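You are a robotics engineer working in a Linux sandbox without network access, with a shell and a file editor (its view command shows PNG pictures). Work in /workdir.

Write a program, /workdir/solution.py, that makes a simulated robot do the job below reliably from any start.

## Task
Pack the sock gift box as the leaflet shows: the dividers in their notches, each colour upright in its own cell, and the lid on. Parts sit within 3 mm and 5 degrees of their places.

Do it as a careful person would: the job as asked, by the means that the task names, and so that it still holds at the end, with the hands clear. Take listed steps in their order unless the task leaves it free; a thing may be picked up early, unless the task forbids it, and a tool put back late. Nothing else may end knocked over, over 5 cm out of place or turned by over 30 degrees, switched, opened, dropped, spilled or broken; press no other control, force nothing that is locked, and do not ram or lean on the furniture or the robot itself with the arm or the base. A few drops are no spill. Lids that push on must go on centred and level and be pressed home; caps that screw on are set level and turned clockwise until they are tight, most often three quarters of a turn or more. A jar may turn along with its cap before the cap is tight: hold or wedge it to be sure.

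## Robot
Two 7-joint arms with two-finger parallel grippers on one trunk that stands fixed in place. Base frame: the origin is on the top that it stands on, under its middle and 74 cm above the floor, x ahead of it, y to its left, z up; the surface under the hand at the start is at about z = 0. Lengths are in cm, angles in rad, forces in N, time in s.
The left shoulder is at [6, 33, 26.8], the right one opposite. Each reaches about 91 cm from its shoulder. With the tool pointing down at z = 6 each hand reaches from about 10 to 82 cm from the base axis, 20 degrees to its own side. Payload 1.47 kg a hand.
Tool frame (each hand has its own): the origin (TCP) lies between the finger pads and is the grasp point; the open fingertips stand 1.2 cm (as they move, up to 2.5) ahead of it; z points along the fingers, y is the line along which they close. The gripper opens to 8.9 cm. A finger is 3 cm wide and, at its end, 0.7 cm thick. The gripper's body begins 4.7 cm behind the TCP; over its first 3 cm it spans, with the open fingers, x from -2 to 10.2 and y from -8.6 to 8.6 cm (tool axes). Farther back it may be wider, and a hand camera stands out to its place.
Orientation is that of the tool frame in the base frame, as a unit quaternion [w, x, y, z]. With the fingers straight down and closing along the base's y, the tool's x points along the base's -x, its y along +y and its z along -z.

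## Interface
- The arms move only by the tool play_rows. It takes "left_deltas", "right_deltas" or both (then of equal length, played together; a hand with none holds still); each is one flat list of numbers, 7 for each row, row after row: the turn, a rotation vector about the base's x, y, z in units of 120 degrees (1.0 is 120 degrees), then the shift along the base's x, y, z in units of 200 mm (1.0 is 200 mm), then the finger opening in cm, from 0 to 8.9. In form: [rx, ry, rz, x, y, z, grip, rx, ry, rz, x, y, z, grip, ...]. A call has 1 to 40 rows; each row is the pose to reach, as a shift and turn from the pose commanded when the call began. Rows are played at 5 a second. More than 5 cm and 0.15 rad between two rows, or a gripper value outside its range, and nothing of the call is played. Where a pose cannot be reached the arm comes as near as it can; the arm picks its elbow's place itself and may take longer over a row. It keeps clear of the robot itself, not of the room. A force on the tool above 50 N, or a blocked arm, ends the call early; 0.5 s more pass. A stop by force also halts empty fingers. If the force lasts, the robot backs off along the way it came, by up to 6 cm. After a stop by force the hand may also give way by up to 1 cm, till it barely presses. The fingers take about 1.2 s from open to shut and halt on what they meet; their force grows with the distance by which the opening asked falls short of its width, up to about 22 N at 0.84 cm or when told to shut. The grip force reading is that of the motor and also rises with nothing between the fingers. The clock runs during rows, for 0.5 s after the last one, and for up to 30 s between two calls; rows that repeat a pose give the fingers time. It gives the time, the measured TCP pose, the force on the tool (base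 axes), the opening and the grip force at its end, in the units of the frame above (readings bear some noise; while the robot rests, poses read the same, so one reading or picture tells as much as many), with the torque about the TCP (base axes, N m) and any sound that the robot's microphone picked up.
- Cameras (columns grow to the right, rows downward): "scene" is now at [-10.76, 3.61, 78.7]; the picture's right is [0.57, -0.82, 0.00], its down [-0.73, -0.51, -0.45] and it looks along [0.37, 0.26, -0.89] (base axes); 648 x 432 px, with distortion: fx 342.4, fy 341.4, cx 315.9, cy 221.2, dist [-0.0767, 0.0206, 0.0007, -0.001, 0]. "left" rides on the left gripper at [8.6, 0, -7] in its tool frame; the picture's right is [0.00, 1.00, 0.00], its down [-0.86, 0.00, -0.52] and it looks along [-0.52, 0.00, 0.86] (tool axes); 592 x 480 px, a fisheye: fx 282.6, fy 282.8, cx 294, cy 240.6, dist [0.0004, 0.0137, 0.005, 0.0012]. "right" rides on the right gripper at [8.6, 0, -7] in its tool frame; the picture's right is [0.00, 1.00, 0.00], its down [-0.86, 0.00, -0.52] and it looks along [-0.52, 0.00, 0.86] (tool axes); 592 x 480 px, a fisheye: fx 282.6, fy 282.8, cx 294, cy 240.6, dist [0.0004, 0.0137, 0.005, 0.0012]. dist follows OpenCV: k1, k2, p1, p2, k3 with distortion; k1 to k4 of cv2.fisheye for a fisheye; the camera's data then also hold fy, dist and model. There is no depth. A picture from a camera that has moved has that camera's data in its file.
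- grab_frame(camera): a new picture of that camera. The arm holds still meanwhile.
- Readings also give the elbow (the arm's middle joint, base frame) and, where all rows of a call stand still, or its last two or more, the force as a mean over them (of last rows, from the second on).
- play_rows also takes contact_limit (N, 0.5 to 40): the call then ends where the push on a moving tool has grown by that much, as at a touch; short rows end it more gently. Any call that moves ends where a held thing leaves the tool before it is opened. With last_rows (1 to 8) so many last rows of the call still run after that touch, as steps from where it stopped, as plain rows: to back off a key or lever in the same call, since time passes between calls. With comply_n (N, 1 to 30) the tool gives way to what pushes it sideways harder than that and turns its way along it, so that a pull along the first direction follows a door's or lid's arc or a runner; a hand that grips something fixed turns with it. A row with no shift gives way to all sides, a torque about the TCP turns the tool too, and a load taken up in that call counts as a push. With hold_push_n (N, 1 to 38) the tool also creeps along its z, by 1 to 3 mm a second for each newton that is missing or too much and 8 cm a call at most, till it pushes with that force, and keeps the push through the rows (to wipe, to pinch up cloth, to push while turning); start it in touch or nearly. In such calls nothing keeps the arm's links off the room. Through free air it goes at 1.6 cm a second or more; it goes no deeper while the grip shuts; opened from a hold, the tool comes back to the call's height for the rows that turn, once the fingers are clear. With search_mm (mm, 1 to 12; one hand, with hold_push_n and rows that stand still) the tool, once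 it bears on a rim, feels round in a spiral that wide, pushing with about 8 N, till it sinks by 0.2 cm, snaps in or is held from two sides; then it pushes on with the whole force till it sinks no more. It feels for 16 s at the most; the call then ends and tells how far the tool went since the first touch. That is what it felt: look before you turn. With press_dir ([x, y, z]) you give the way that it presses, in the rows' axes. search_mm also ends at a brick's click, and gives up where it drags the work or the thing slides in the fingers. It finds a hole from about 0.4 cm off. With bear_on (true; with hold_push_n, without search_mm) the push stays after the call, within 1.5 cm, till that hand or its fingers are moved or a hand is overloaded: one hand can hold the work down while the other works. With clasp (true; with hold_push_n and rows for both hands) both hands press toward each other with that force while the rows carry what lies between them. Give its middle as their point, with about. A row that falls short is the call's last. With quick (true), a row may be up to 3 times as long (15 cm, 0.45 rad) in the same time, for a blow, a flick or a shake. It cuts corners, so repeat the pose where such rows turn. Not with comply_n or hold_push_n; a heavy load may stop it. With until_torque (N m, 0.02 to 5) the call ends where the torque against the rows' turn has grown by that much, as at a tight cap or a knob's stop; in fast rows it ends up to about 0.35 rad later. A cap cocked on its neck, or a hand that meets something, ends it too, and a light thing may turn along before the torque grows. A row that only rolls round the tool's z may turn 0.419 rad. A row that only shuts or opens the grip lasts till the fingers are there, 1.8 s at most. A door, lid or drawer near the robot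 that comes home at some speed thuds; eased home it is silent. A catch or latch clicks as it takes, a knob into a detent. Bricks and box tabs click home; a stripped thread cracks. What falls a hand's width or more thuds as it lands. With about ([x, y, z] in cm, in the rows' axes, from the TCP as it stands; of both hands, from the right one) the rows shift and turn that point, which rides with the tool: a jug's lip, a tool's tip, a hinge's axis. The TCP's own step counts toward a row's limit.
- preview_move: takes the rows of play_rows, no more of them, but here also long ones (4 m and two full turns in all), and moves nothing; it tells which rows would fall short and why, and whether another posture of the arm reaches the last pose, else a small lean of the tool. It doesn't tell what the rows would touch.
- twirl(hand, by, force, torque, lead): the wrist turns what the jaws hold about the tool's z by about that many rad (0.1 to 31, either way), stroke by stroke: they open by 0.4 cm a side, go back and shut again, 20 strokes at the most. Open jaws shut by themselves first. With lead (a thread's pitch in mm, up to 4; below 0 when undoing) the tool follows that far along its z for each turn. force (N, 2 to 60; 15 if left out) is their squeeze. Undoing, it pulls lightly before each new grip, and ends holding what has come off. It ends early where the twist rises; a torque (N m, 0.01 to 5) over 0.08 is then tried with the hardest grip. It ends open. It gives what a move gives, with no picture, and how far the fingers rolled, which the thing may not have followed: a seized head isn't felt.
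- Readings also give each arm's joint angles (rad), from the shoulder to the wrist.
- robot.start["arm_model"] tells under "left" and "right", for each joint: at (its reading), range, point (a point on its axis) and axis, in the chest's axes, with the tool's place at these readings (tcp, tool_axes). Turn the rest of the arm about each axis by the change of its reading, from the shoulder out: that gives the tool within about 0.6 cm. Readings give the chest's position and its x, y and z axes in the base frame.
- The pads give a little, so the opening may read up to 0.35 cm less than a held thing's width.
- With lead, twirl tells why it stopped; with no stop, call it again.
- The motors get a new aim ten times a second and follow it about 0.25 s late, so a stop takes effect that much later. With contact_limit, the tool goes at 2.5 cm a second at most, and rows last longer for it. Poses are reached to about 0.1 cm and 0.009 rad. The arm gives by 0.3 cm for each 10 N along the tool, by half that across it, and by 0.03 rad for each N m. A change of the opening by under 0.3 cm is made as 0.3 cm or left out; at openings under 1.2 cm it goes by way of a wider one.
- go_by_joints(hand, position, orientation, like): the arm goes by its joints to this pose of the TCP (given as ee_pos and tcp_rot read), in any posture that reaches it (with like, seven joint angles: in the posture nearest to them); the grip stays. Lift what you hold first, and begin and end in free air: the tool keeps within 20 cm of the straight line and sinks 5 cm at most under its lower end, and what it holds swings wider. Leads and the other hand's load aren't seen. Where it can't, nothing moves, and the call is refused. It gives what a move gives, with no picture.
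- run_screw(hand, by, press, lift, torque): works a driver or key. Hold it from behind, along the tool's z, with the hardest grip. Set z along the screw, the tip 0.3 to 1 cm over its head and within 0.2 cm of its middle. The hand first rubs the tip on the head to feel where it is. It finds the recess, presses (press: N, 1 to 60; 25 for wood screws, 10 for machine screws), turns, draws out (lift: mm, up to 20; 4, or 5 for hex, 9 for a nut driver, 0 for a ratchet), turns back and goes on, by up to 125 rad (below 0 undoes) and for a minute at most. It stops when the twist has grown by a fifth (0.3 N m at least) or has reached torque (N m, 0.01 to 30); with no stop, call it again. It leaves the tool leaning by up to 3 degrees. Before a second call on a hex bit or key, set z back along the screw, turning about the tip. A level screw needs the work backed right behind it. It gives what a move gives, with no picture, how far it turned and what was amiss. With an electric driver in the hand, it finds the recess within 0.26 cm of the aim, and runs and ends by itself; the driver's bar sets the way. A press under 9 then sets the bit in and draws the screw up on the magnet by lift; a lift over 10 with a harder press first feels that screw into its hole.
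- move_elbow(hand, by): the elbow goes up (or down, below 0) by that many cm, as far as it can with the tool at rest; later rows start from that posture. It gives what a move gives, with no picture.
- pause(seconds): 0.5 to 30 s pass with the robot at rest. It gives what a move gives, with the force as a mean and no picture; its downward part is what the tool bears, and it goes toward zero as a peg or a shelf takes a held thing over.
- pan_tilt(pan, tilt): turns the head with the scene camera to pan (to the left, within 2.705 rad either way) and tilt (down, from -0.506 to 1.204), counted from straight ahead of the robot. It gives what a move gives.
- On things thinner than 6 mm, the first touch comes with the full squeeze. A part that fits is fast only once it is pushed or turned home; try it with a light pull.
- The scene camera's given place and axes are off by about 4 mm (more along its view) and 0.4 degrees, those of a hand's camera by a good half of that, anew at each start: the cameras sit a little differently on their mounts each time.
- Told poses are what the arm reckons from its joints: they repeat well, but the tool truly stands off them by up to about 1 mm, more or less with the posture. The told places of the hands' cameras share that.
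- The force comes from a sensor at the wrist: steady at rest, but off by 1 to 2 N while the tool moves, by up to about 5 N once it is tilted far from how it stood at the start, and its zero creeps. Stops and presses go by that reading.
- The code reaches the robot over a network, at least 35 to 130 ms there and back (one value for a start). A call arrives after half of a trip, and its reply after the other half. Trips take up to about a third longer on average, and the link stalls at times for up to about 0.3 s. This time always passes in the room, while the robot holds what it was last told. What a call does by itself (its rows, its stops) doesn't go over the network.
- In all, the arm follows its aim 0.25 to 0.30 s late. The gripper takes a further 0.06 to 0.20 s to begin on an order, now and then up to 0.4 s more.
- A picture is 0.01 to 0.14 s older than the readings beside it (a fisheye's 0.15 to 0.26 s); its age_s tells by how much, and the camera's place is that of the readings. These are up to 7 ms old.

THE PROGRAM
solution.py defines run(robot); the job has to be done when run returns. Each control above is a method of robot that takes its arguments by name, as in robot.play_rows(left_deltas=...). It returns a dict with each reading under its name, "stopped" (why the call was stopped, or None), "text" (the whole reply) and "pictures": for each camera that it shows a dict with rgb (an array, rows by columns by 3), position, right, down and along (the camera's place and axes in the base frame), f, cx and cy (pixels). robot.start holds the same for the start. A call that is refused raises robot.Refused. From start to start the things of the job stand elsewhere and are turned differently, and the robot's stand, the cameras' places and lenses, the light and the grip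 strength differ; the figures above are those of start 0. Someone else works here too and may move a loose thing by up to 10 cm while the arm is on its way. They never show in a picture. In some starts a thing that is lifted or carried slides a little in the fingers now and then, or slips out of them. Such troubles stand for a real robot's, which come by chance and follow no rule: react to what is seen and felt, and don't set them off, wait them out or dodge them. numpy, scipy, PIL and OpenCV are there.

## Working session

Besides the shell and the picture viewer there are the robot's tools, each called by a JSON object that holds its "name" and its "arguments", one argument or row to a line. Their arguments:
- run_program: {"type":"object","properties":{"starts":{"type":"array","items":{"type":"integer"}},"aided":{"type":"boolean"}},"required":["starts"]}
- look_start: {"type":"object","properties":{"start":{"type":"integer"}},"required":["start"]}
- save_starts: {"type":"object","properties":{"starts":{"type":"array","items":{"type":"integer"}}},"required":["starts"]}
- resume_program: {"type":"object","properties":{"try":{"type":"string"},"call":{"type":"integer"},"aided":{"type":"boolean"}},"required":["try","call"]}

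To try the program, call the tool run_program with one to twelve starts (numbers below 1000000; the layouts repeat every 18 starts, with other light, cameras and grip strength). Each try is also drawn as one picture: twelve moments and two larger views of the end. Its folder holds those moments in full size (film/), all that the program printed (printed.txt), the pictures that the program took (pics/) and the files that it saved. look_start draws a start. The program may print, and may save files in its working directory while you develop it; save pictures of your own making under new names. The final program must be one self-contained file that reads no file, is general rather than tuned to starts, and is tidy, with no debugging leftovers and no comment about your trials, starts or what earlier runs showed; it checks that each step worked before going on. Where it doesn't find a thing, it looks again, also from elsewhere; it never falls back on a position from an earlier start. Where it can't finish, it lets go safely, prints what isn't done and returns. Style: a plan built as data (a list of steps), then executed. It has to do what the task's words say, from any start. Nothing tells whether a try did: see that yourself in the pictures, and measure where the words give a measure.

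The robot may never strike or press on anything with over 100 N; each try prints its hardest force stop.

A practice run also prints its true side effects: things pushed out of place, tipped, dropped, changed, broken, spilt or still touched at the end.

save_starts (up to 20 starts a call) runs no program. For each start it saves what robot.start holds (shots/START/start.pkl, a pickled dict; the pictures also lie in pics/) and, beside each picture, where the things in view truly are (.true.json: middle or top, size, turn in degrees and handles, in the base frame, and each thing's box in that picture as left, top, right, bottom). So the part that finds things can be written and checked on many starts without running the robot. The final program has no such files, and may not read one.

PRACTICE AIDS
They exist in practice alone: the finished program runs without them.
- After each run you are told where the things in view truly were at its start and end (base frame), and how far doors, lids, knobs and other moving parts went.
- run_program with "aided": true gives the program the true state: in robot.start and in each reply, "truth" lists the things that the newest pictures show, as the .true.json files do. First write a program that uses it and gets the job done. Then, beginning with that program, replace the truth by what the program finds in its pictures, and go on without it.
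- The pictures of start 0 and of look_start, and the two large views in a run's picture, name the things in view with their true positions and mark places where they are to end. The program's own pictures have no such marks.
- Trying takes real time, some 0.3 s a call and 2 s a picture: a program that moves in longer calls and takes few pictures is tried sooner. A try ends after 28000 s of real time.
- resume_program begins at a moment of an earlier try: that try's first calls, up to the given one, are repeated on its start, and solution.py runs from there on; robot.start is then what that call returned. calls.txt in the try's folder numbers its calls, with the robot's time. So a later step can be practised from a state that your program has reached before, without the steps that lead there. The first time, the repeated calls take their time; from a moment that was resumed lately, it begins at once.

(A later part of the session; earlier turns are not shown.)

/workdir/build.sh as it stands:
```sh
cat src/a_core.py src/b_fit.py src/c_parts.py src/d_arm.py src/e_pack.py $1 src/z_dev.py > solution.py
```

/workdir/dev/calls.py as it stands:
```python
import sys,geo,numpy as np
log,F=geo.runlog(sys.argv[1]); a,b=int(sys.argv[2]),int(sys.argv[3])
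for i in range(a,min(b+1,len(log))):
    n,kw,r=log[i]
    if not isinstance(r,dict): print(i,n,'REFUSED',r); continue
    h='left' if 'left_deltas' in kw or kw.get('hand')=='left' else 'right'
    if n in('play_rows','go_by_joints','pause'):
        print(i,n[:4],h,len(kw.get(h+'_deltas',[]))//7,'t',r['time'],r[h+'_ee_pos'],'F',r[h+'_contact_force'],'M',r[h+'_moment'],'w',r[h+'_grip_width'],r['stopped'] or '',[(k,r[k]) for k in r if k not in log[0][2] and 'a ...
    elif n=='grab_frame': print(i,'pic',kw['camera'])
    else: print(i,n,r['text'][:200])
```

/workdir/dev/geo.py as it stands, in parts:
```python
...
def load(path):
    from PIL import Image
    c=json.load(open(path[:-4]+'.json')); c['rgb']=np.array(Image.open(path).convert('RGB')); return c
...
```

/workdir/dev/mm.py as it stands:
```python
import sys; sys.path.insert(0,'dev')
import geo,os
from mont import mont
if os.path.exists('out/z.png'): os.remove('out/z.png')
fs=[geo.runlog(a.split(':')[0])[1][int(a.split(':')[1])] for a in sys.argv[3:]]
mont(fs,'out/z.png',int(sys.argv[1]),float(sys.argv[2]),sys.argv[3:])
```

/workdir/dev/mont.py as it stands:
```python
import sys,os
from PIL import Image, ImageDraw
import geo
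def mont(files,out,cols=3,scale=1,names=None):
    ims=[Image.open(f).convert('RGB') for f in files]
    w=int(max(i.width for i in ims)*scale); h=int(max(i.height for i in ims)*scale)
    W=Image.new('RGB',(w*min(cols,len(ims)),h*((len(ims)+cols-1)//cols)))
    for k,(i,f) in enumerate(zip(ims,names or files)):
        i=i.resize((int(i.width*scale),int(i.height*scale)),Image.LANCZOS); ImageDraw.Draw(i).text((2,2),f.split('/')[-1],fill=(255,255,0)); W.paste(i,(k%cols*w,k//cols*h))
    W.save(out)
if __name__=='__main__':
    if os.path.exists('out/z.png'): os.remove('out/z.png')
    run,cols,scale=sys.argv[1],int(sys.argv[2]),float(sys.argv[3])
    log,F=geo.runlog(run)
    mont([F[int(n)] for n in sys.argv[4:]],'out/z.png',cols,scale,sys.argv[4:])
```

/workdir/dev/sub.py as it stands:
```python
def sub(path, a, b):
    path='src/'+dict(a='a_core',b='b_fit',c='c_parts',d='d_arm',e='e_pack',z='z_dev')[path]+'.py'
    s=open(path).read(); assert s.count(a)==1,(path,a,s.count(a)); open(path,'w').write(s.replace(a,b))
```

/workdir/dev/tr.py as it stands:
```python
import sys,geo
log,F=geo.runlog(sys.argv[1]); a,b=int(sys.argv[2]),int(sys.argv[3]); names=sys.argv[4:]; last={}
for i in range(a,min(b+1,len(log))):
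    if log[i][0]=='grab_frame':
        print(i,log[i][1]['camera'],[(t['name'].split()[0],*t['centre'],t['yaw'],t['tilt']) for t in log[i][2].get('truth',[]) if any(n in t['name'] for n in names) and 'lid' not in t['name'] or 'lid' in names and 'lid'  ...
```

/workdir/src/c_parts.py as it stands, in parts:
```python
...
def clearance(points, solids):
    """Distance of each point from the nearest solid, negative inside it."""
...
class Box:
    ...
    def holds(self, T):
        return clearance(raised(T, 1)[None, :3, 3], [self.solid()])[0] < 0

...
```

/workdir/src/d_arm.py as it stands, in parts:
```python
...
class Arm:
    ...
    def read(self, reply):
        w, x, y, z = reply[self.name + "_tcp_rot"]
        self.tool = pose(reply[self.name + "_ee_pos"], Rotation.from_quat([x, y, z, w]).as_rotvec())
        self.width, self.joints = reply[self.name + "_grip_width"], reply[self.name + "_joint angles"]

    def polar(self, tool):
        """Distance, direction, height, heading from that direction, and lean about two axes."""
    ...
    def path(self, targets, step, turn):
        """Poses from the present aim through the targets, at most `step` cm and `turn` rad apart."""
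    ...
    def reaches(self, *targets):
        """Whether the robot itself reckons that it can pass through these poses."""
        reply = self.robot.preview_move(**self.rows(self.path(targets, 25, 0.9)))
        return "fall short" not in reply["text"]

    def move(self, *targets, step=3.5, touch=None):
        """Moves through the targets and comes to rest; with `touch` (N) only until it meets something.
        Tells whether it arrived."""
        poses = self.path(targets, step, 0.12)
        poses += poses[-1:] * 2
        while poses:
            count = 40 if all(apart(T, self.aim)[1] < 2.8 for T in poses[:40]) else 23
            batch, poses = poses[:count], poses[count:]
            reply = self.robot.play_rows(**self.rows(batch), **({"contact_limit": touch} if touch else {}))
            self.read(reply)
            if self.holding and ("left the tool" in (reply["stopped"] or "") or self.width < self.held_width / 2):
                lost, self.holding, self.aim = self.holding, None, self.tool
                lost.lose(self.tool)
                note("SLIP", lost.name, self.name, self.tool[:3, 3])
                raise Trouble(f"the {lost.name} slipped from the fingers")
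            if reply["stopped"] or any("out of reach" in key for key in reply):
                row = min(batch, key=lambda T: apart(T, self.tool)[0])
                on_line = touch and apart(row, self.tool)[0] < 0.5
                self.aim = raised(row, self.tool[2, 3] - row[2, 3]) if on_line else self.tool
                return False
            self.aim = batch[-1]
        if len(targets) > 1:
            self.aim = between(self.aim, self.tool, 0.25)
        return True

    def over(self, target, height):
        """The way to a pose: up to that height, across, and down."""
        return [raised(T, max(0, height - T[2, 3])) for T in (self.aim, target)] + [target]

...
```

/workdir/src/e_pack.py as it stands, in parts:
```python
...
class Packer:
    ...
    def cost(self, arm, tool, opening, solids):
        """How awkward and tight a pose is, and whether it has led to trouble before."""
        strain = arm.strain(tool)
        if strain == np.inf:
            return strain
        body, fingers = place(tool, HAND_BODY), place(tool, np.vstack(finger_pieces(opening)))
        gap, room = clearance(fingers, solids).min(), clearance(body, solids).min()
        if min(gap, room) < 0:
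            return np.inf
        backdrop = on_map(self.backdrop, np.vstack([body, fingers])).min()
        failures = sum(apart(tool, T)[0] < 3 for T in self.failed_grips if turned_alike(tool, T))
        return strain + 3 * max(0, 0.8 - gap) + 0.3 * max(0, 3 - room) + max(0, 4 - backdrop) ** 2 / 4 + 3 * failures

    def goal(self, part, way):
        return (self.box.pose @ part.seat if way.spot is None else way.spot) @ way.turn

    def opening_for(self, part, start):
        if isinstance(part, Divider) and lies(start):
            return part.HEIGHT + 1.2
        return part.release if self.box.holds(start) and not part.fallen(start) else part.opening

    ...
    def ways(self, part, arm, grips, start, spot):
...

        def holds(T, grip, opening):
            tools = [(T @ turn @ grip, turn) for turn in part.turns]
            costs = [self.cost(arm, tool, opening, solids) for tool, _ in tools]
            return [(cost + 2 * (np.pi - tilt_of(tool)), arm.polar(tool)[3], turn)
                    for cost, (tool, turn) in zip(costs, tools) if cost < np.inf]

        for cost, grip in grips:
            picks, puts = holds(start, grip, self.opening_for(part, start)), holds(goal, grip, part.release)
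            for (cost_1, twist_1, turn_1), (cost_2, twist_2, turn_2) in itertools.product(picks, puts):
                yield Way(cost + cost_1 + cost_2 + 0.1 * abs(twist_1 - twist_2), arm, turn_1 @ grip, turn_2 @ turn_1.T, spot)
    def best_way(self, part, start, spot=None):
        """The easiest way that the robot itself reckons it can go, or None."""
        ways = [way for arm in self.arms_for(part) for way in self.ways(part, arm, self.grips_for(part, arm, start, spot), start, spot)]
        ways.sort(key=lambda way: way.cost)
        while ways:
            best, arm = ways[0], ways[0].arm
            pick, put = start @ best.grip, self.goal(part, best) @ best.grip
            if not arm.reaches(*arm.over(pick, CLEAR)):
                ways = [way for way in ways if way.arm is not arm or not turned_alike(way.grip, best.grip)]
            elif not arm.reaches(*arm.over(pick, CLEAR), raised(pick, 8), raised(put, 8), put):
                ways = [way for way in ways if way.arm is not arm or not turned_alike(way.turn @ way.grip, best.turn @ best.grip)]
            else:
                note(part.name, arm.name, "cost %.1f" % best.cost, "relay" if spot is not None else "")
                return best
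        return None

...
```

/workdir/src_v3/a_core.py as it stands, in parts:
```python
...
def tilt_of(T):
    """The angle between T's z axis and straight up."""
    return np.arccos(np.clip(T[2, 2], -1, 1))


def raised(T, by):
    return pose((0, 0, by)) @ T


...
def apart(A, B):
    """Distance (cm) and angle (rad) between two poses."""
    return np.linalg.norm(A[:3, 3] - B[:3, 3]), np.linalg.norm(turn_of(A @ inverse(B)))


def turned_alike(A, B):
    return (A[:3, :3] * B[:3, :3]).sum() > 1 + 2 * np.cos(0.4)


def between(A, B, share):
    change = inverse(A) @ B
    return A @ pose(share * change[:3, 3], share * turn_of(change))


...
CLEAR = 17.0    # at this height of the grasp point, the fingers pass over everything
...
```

```bash
cd /workdir && cat > dev/reach.py <<'E'
import sys,glob,pickle,numpy as np,re
sys.path.insert(0,'dev')
from scipy.spatial.transform import Rotation as Rot
np.set_printoptions(precision=2,suppress=True,linewidth=200)
ok=[];bad=[]
for d in sorted(glob.glob('runs/0*')):
    if int(d[5:8])<int(sys.argv[1]): continue
    try: log=pickle.load(open(d+'/log.pkl','rb'))
    except Exception as e: continue
    for i,(n,kw,r) in enumerate(log):
        if n!='play_rows' or not isinstance(r,dict): continue
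        h='left' if 'left_deltas' in kw else 'right'
        w,x,y,z=r[h+'_tcp_rot']; R=Rot.from_quat([x,y,z,w]).as_matrix(); p=np.array(r[h+'_ee_pos']); wr=p-25*R[:,2]
        b=np.array([6,33 if h=='left' else -33]); dd=wr[:2]-b
        rec=(d[5:],i,h,round(np.hypot(*dd),1),round(np.arctan2(dd[1],dd[0]),2),round(p[2],1),round(np.hypot(*(p[:2]-b)),1),r[h+'_joint angles'])
        ks=[r[k] for k in r if 'out of reach' in k]
        if ks: bad.append(rec+(re.sub(r'row \d+:? ?','',ks[0])[:50],))
        else: ok.append(rec)
for b in bad: print(*b)
print('closest ok')
L=sorted([o for o in ok if o[2]=='left'],key=lambda o:o[3]); seen=set()
for o in L:
    if o[0] in seen: continue
    seen.add(o[0]); print(*o)
    if len(seen)>14: break
E
python dev/reach.py 10 | cut -c1-190
```

```text
010_start2 112 left 28.7 -0.48 21.0 28.7 [2.354, -1.054, -1.14, 2.313, 2.229, -1.51, 1.478] (the arm would meet the other arm; short by 2.8 cm
010_start2 121 left 28.5 -0.47 21.1 28.5 [2.327, -1.014, -1.141, 2.311, 2.255, -1.473, 1.44] (the arm would meet the other arm; short by 2.8 cm
010_start2 130 left 28.6 -0.48 21.0 28.7 [1.597, -0.175, -1.004, 2.194, 2.967, -1.045, 0.543] (the arm would meet the other arm; short by 2.7 cm
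010_start2 139 left 28.5 -0.47 21.0 28.4 [1.614, -0.188, -1.023, 2.199, 2.955, -1.052, 0.56] (the arm would meet the other arm; short by 0.3 cm
012_start0 74 right 48.0 1.0 16.0 47.9 [0.321, 0.145, 0.702, 2.112, -0.11, 0.925, 1.084] (the arm would meet the other arm; short by 1.1 cm
012_start1 169 right 54.5 0.96 16.8 54.4 [0.421, 0.358, 0.602, 1.826, -0.234, 1.033, 1.131] (the arm would meet the other arm; short by 2.2 cm
012_start4 362 right 43.1 0.73 18.1 43.0 [0.12, -0.089, 0.597, 2.264, 0.058, 0.956, 0.731] (the arm would meet the other arm; short by 3.2 cm
012_start4 363 right 43.1 0.73 18.1 43.0 [0.12, -0.089, 0.597, 2.264, 0.058, 0.955, 0.731] (the arm would meet the other arm; short by 3.2 cm
012_start4 364 right 43.1 0.73 18.1 43.0 [0.12, -0.089, 0.597, 2.264, 0.058, 0.955, 0.731] (the arm would meet the other arm; short by 3.2 cm
012_start4 365 right 43.1 0.73 18.1 43.0 [0.12, -0.089, 0.597, 2.264, 0.058, 0.955, 0.731] (the arm would meet the other arm; short by 3.2 cm
014_start4 47 left 22.9 -0.56 7.3 22.6 [1.147, -0.007, -0.565, 2.562, 3.079, -0.599, -0.934] (joint 5 at its end (1 is at the shoulder); short 
014_start4 48 left 22.9 -0.56 7.3 22.6 [1.147, -0.007, -0.565, 2.562, 3.079, -0.599, -0.934] (joint 5 at its end (1 is at the shoulder); short 
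016_start3 184 left 39.4 -0.91 21.2 39.3 [3.065, -0.834, -1.555, 1.836, 2.295, -1.405, 0.354] (joint 1 at its end (1 is at the shoulder); short 
016_start3 191 left 39.3 -0.91 21.3 39.4 [3.061, -0.89, -1.506, 1.848, 2.244, -1.442, 0.401] (joint 1 at its end (1 is at the shoulder); short 
016_start3 198 left 39.3 -0.91 21.3 39.4 [3.061, -0.89, -1.506, 1.852, 2.243, -1.438, 0.401] (joint 1 at its end (1 is at the shoulder); short 
016_start3 205 left 39.4 -0.91 21.3 39.4 [3.063, -0.89, -1.51, 1.847, 2.244, -1.442, 0.396] (joint 1 at its end (1 is at the shoulder); short 
016_start3 212 left 39.4 -0.91 21.3 39.4 [3.065, -0.89, -1.51, 1.847, 2.244, -1.442, 0.4] (joint 1 at its end (1 is at the shoulder); short 
018_start11 209 left 49.0 -0.61 13.4 49.0 [3.065, -1.367, -1.487, 1.485, 1.768, -1.672, 2.215] (joint 1, 6 at its end (1 is at the shoulder); sho
018_start11 212 left 48.5 -0.6 16.9 48.7 [3.061, -1.258, -1.51, 1.452, 1.873, -1.658, 2.182] (joint 1, 6 at its end (1 is at the shoulder); sho
021_start24 219 right 32.5 1.14 17.0 57.5 [0.438, 0.358, 0.672, 2.487, 3.06, 1.185, -3.06] (joint 5, 7 at its end (1 is at the shoulder); sho
021_start24 232 right 30.7 0.99 19.7 55.4 [-0.225, 0.246, 1.211, 2.515, 3.053, 0.895, -3.058] (joint 5, 7 at its end (1 is at the shoulder); sho
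021_start29 178 right 32.6 1.17 17.0 57.6 [1.737, 0.319, -0.548, 2.484, -3.058, 1.168, 3.058] (joint 5, 7 at its end (1 is at the shoulder); sho
021_start29 190 right 30.7 1.08 19.7 55.4 [2.234, 0.194, -1.157, 2.512, -3.058, 0.873, 3.058] (joint 5, 7 at its end (1 is at the shoulder); sho
023_start20 142 left 15.8 -0.05 9.5 18.9 [1.025, -0.496, -0.67, 2.834, 2.536, -0.688, 1.065] (the arm would meet the robot's body; short by 0.5
023_start20 143 left 15.8 -0.05 9.5 18.9 [1.026, -0.496, -0.67, 2.834, 2.536, -0.688, 1.065] (the arm would meet the robot's body; short by 0.3
023_start20 155 left 15.6 -0.07 9.6 18.8 [1.023, -0.499, -0.648, 2.843, 2.534, -0.686, 1.087] (the arm would meet the robot's body; short by 0.3
023_start20 164 left 15.7 -0.06 9.0 19.0 [1.21, -0.571, -0.784, 2.876, 2.381, -0.733, 1.281] (the arm would meet the robot's body; short by 0.4
023_start20 165 left 15.7 -0.06 8.9 19.0 [1.21, -0.571, -0.784, 2.876, 2.381, -0.733, 1.281] (the arm would meet the robot's body; short by 0.4
023_start20 178 left 15.8 -0.05 9.1 18.9 [1.183, -0.555, -0.777, 2.862, 2.417, -0.726, 1.234] (the arm would meet the robot's body; short by 0.3
023_start20 179 left 15.8 -0.05 9.1 18.9 [1.183, -0.555, -0.777, 2.861, 2.417, -0.726, 1.234] (the arm would meet the robot's body; short by 0.4
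closest ok
018_start11 700 left 11.7 -1.33 14.9 16.3 [1.499, -0.614, -0.002, 2.864, 2.733, -0.859, 1.559]
014_start4 135 left 13.5 1.07 10.4 13.5 [-0.003, -0.663, -0.689, 2.901, 2.601, -0.86, 1.686]
023_start22 94 left 13.6 1.05 7.9 13.7 [-0.391, -0.407, -0.473, 2.887, 2.836, -0.642, 1.304]
020_start22 90 left 13.7 1.06 7.9 13.7 [0.506, -1.052, -1.028, 3.019, 2.171, -1.115, -0.867]
018_start7 158 left 14.0 1.13 10.4 14.0 [0.195, -0.829, -0.841, 2.923, 2.421, -0.988, -0.937]
021_start25 101 left 14.0 1.11 7.9 14.0 [-0.433, -0.389, -0.494, 2.875, 2.829, -0.637, 1.585]
022_start33 161 left 14.4 1.23 21.0 14.5 [-0.093, -0.862, -0.579, 2.676, 2.69, -1.267, 0.147]
020_start20 130 left 15.3 -0.06 9.4 15.2 [1.63, -1.038, -1.026, 2.946, 2.203, -1.145, -1.487]
014_start5 80 left 15.4 -0.53 7.2 18.5 [1.428, -0.377, -0.613, 2.873, 2.522, -0.572, 1.361]
019_start11 228 left 15.5 -0.55 9.4 15.5 [1.735, -0.599, -0.834, 2.857, 2.525, -0.817, -1.51]
023_start20 154 left 15.5 -0.07 11.1 18.8 [1.019, -0.553, -0.628, 2.824, 2.548, -0.759, 1.075]
019_start13 334 left 15.6 0.2 13.9 15.7 [1.119, -0.852, -0.81, 2.815, 2.478, -1.094, 0.44]
022_start29 318 left 15.6 -0.39 7.6 18.8 [1.806, -0.719, -0.984, 2.95, 2.122, -0.871, -1.257]
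020_start18 492 left 15.7 -0.04 13.9 15.8 [1.293, -0.791, -0.789, 2.801, 2.519, -1.054, 0.204]
019_start16 164 left 15.9 0.81 21.0 15.8 [0.248, -0.761, -0.592, 2.628, 2.721, -1.216, -0.047]
```

```bash
cd /workdir && python dev/calls.py 23_20 130 134 | cut -c1-120; python dev/calls.py 23_20 190 200 | cut -c1-150;  python dev/calls.py 23_20 223 226 | cut -c1-150; python dev/mm.py 2 0.8 23_20:132 23_20:136
```

```text
130 play left 10 t 264.6 [27.5, 59.38, 7.92] F [-0.4, 0.5, -0.1] M [-0.07, -0.06, 0.0] w 2.0  
131 play left 8 t 266.7 [27.53, 59.41, 5.39] F [-0.1, 0.3, 0.5] M [-0.05, -0.01, 0.0] w 2.0  
132 pic left
133 play left 3 t 268.6 [27.51, 59.42, 5.39] F [-0.7, 0.0, 0.3] M [-0.01, -0.02, 0.01] w 0.29  
134 play left 11 t 271.3 [27.46, 59.38, 13.14] F [-0.3, 0.6, -0.1] M [-0.1, -0.05, -0.01] w 0.29  
190 play left 4 t 337.0 [25.43, 32.73, 8.74] F [-1.4, 0.1, 1.7] M [-0.01, -0.14, 0.0] w 0.29 stopped in row 3 (left hand): the force on the tool chang
191 paus right 0 t 339.1 [29.66, 10.94, 15.99] F [0.0, 0.4, -0.9] M [-0.06, 0.0, 0.02] w 0.0  
192 play left 3 t 340.2 [25.44, 32.73, 8.74] F [-0.7, 0.1, 1.4] M [-0.02, -0.13, -0.01] w 0.29  
193 play left 17 t 344.2 [27.81, 59.41, 13.15] F [-0.4, 0.0, -0.3] M [0.0, -0.08, 0.0] w 0.29  
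194 play left 11 t 347.1 [27.68, 59.42, 8.28] F [-0.6, 0.3, -0.1] M [-0.05, -0.1, 0.0] w 0.29 stopped in row 10 (left hand): the force on the tool cha
195 play left 3 t 348.8 [27.8, 59.46, 8.3] F [-0.5, 0.0, -0.1] M [-0.01, -0.09, 0.0] w 0.6  
196 play left 3 t 350.4 [27.79, 59.47, 8.29] F [-0.3, 0.0, -0.3] M [-0.01, -0.06, 0.0] w 1.79  
197 play left 9 t 352.7 [27.76, 59.43, 17.29] F [-0.7, 0.1, -0.2] M [-0.01, -0.11, -0.01] w 1.79  
198 play left 4 t 354.1 [27.76, 59.41, 18.95] F [-0.6, 0.2, -0.3] M [-0.04, -0.09, -0.01] w 1.79  
199 play right 3 t 355.2 [29.66, 10.94, 15.99] F [0.1, 0.3, -0.6] M [-0.05, 0.01, 0.02] w 0.0  
200 play right 5 t 356.8 [29.67, 10.93, 18.99] F [-0.1, 0.1, -0.7] M [-0.02, -0.01, 0.02] w 0.0  
223 play left 10 t 387.6 [23.53, 56.79, 17.06] F [-0.6, 0.2, 0.0] M [-0.03, -0.1, 0.0] w 4.99  
224 play left 20 t 392.2 [23.51, 56.78, 8.33] F [-0.6, 0.2, 0.1] M [-0.04, -0.11, 0.0] w 4.99  
225 play left 9 t 394.5 [23.5, 56.79, 4.79] F [-0.5, -0.1, 0.0] M [0.01, -0.09, 0.0] w 4.99  
226 play left 15 t 395.7 [23.5, 56.83, 4.52] F [-0.5, 0.2, 0.6] M [-0.02, -0.1, 0.01] w 4.99 stopped in row 3 (left hand): the force on the tool chang
```

View /workdir/out/z.png

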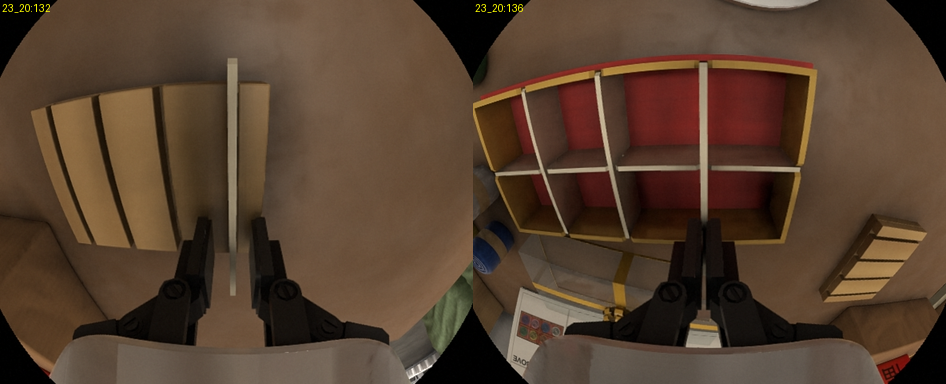

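```bash
cd /workdir && python - <<'E'
exec(open('dev/sub.py').read())
sub('d','''        if len(targets) > 1:
            self.aim = between(self.aim, self.tool, 0.25)
''','''        if len(targets) > 1:
            self.aim = between(self.aim, self.tool, 0.25 if apart(self.aim, self.tool)[0] < 0.22 else 0.8)
''')
sub('e','''        gap, room = clearance(fingers, solids).min(), clearance(body, solids).min()
''','''        gap, room = clearance(fingers, solids).min(), min(clearance(body, solids).min(), clearance(body, self.fixtures).min() - 1.5)
''')
sub('e','''        def holds(T, grip, opening):
            tools = [(T @ turn @ grip, turn) for turn in part.turns]
            costs = [self.cost(arm, tool, opening, solids) for tool, _ in tools]
            return [(cost + 2 * (np.pi - tilt_of(tool)), arm.polar(tool)[3], turn)
                    for cost, (tool, turn) in zip(costs, tools) if cost < np.inf]

        for cost, grip in grips:
            picks, puts = holds(start, grip, self.opening_for(part, start)), holds(goal, grip, part.release)
''','''        def holds(T, grip, opening, entry=()):
            for turn in part.turns:
                tool = T @ turn @ grip
                cost = max(self.cost(arm, each, opening, solids) for each in [tool] + [T @ turn @ step @ grip for step in entry])
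                if cost < np.inf:
                    yield cost + 2 * (np.pi - tilt_of(tool)), arm.polar(tool)[3], turn

        for cost, grip in grips:
            picks = holds(start, grip, self.opening_for(part, start))
            puts = holds(goal, grip, part.release, part.entry(grip)[1:3] if spot is None else ())
''')
sub('e','''            pick, put = start @ best.grip, self.goal(part, best) @ best.grip
            if not arm.reaches(*arm.over(pick, CLEAR)):
                ways = [way for way in ways if way.arm is not arm or not turned_alike(way.grip, best.grip)]
            elif not arm.reaches(*arm.over(pick, CLEAR), raised(pick, 8), raised(put, 8), put):
''','''            pick, put = start @ best.grip, self.goal(part, best) @ best.grip
            entry = [self.goal(part, best) @ T @ best.grip for T in part.entry(best.grip) if spot is None]
            if not arm.reaches(*arm.over(pick, CLEAR)):
                ways = [way for way in ways if way.arm is not arm or not turned_alike(way.grip, best.grip)]
            elif not arm.reaches(*arm.over(pick, CLEAR), raised(pick, 8), raised(put, 8), *entry, put):
''')
E
awk '$1>=470 && $1<=500' runs/023_start22/notes.txt | cut -c1-150; python dev/tr.py 23_22 470 500 red white | cut -c1-200
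```

```text
475     spiral 0.74 purple [ 0.15 -0.92 -0.45]
475   check (([-0.03,  0.03,  0.  ]), 'err [ 0.08 -0.06  0.  ] tilt 0 vs 0.0')
478     spiral 0.67 red [ 0.79 -0.23 -0.19]
478   check (([ 0.24, -0.15,  0.  ]), 'err [-0.11 -0.28  0.  ] tilt 0 vs 0.0')
478 RECHECK red
478     spiral 0.68 orange [ 0.43  0.48 -0.21]
478   check (([-0.02,  0.1 ,  0.  ]), 'err [ 0.02 -0.02  0.  ] tilt 0 vs 0.0')
478     spiral 0.77 yellow [-0.08  0.83 -0.27]
478   check (([0.05, 0.07, 0.  ]), 'err [ 0.08 -0.09  0.  ] tilt 0 vs 0.0')
478     spiral 0.77 green [-0.78  0.25 -0.73]
478   check (([-0.1 ,  0.03,  0.  ]), 'err [ 0.02 -0.04  0.  ] tilt 0 vs 0.0')
478     spiral 0.83 white [-0.21 -0.18  0.77]
478   check (([-0.39,  0.03,  0.  ]), 'err [ 0.06 -0.04  0.  ] tilt 0 vs 0.0')
478 RECHECK white
478     spiral 0.87 blue [-0.56 -0.77 -0.18]
478   check (([-0.07, -0.03,  0.  ]), 'err [ 0.09 -0.05  0.  ] tilt 0 vs 0.0')
478     spiral 0.87 pink [ 0.25 -0.4   0.37]
478   check (([-0.09, -0.1 ,  0.  ]), 'err [ 0.   -0.04  0.  ] tilt 0 vs 0.0')
478     spiral 0.79 purple [ 0.13 -0.89 -0.32]
478   check (([-0.02,  0.02,  0.  ]), 'err [ 0.11 -0.11  0.  ] tilt 0 vs 0.0')
482     spiral 0.69 red [ 1.12 -0.28 -0.73]
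482   check (([-0.  ,  0.14,  0.  ]), 'err [0.12 0.01 0.  ] tilt 0 vs 0.0')
483     spiral 0.87 white [-0.22 -0.21  0.62]
483   check (([-0.36,  0.03,  0.  ]), 'err [ 0.02 -0.05  0.  ] tilt 0 vs 0.0')
496     spiral 0.21 white [-0.22 -0.2   0.78]
496     spiral 0.17 white [-0.22 -0.2  -0.07]
496     spiral 0.22 white [-0.14 -0.16 -0.23]
496     spiral 0.75 white [-0.22 -0.21  0.51]
496     spiral 0.69 white [-0.21 -0.19  0.5 ]
496     spiral 0.78 white [-0.21 -0.18  0.43]
496   SEEK white [21.53 28.07  0.4 ] (([21.51, 28.5 ,  3.5 ]), 0) truth [([21.5, 28.5, 3.5], 140.0, 0)]
500 white right cost 2.9 
475 right [('red', 27.3, 28.2, 3.5, -44.0, 0), ('white', 21.5, 28.5, 3.5, 140.0, 0)]
478 right [('red', 27.3, 28.2, 3.5, -44.0, 0), ('white', 21.5, 28.5, 3.5, 140.0, 0)]
482 left [('red', 27.3, 28.2, 3.5, -44.0, 0), ('white', 21.5, 28.5, 3.5, 140.0, 0)]
483 left [('red', 27.3, 28.2, 3.5, -44.0, 0), ('white', 21.5, 28.5, 3.5, 140.0, 0)]
486 left [('red', 27.3, 28.2, 3.5, -44.0, 0), ('white', 21.5, 28.5, 3.5, 140.0, 0)]
493 right [('red', 27.3, 28.2, 3.5, -44.0, 0), ('white', 21.5, 28.5, 3.5, 140.0, 0)]
496 right [('red', 27.3, 28.2, 3.5, -44.0, 0), ('white', 21.5, 28.5, 3.5, 140.0, 0)]
```

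```bash
cd /workdir && sh build.sh
```

```text
(no output)
```

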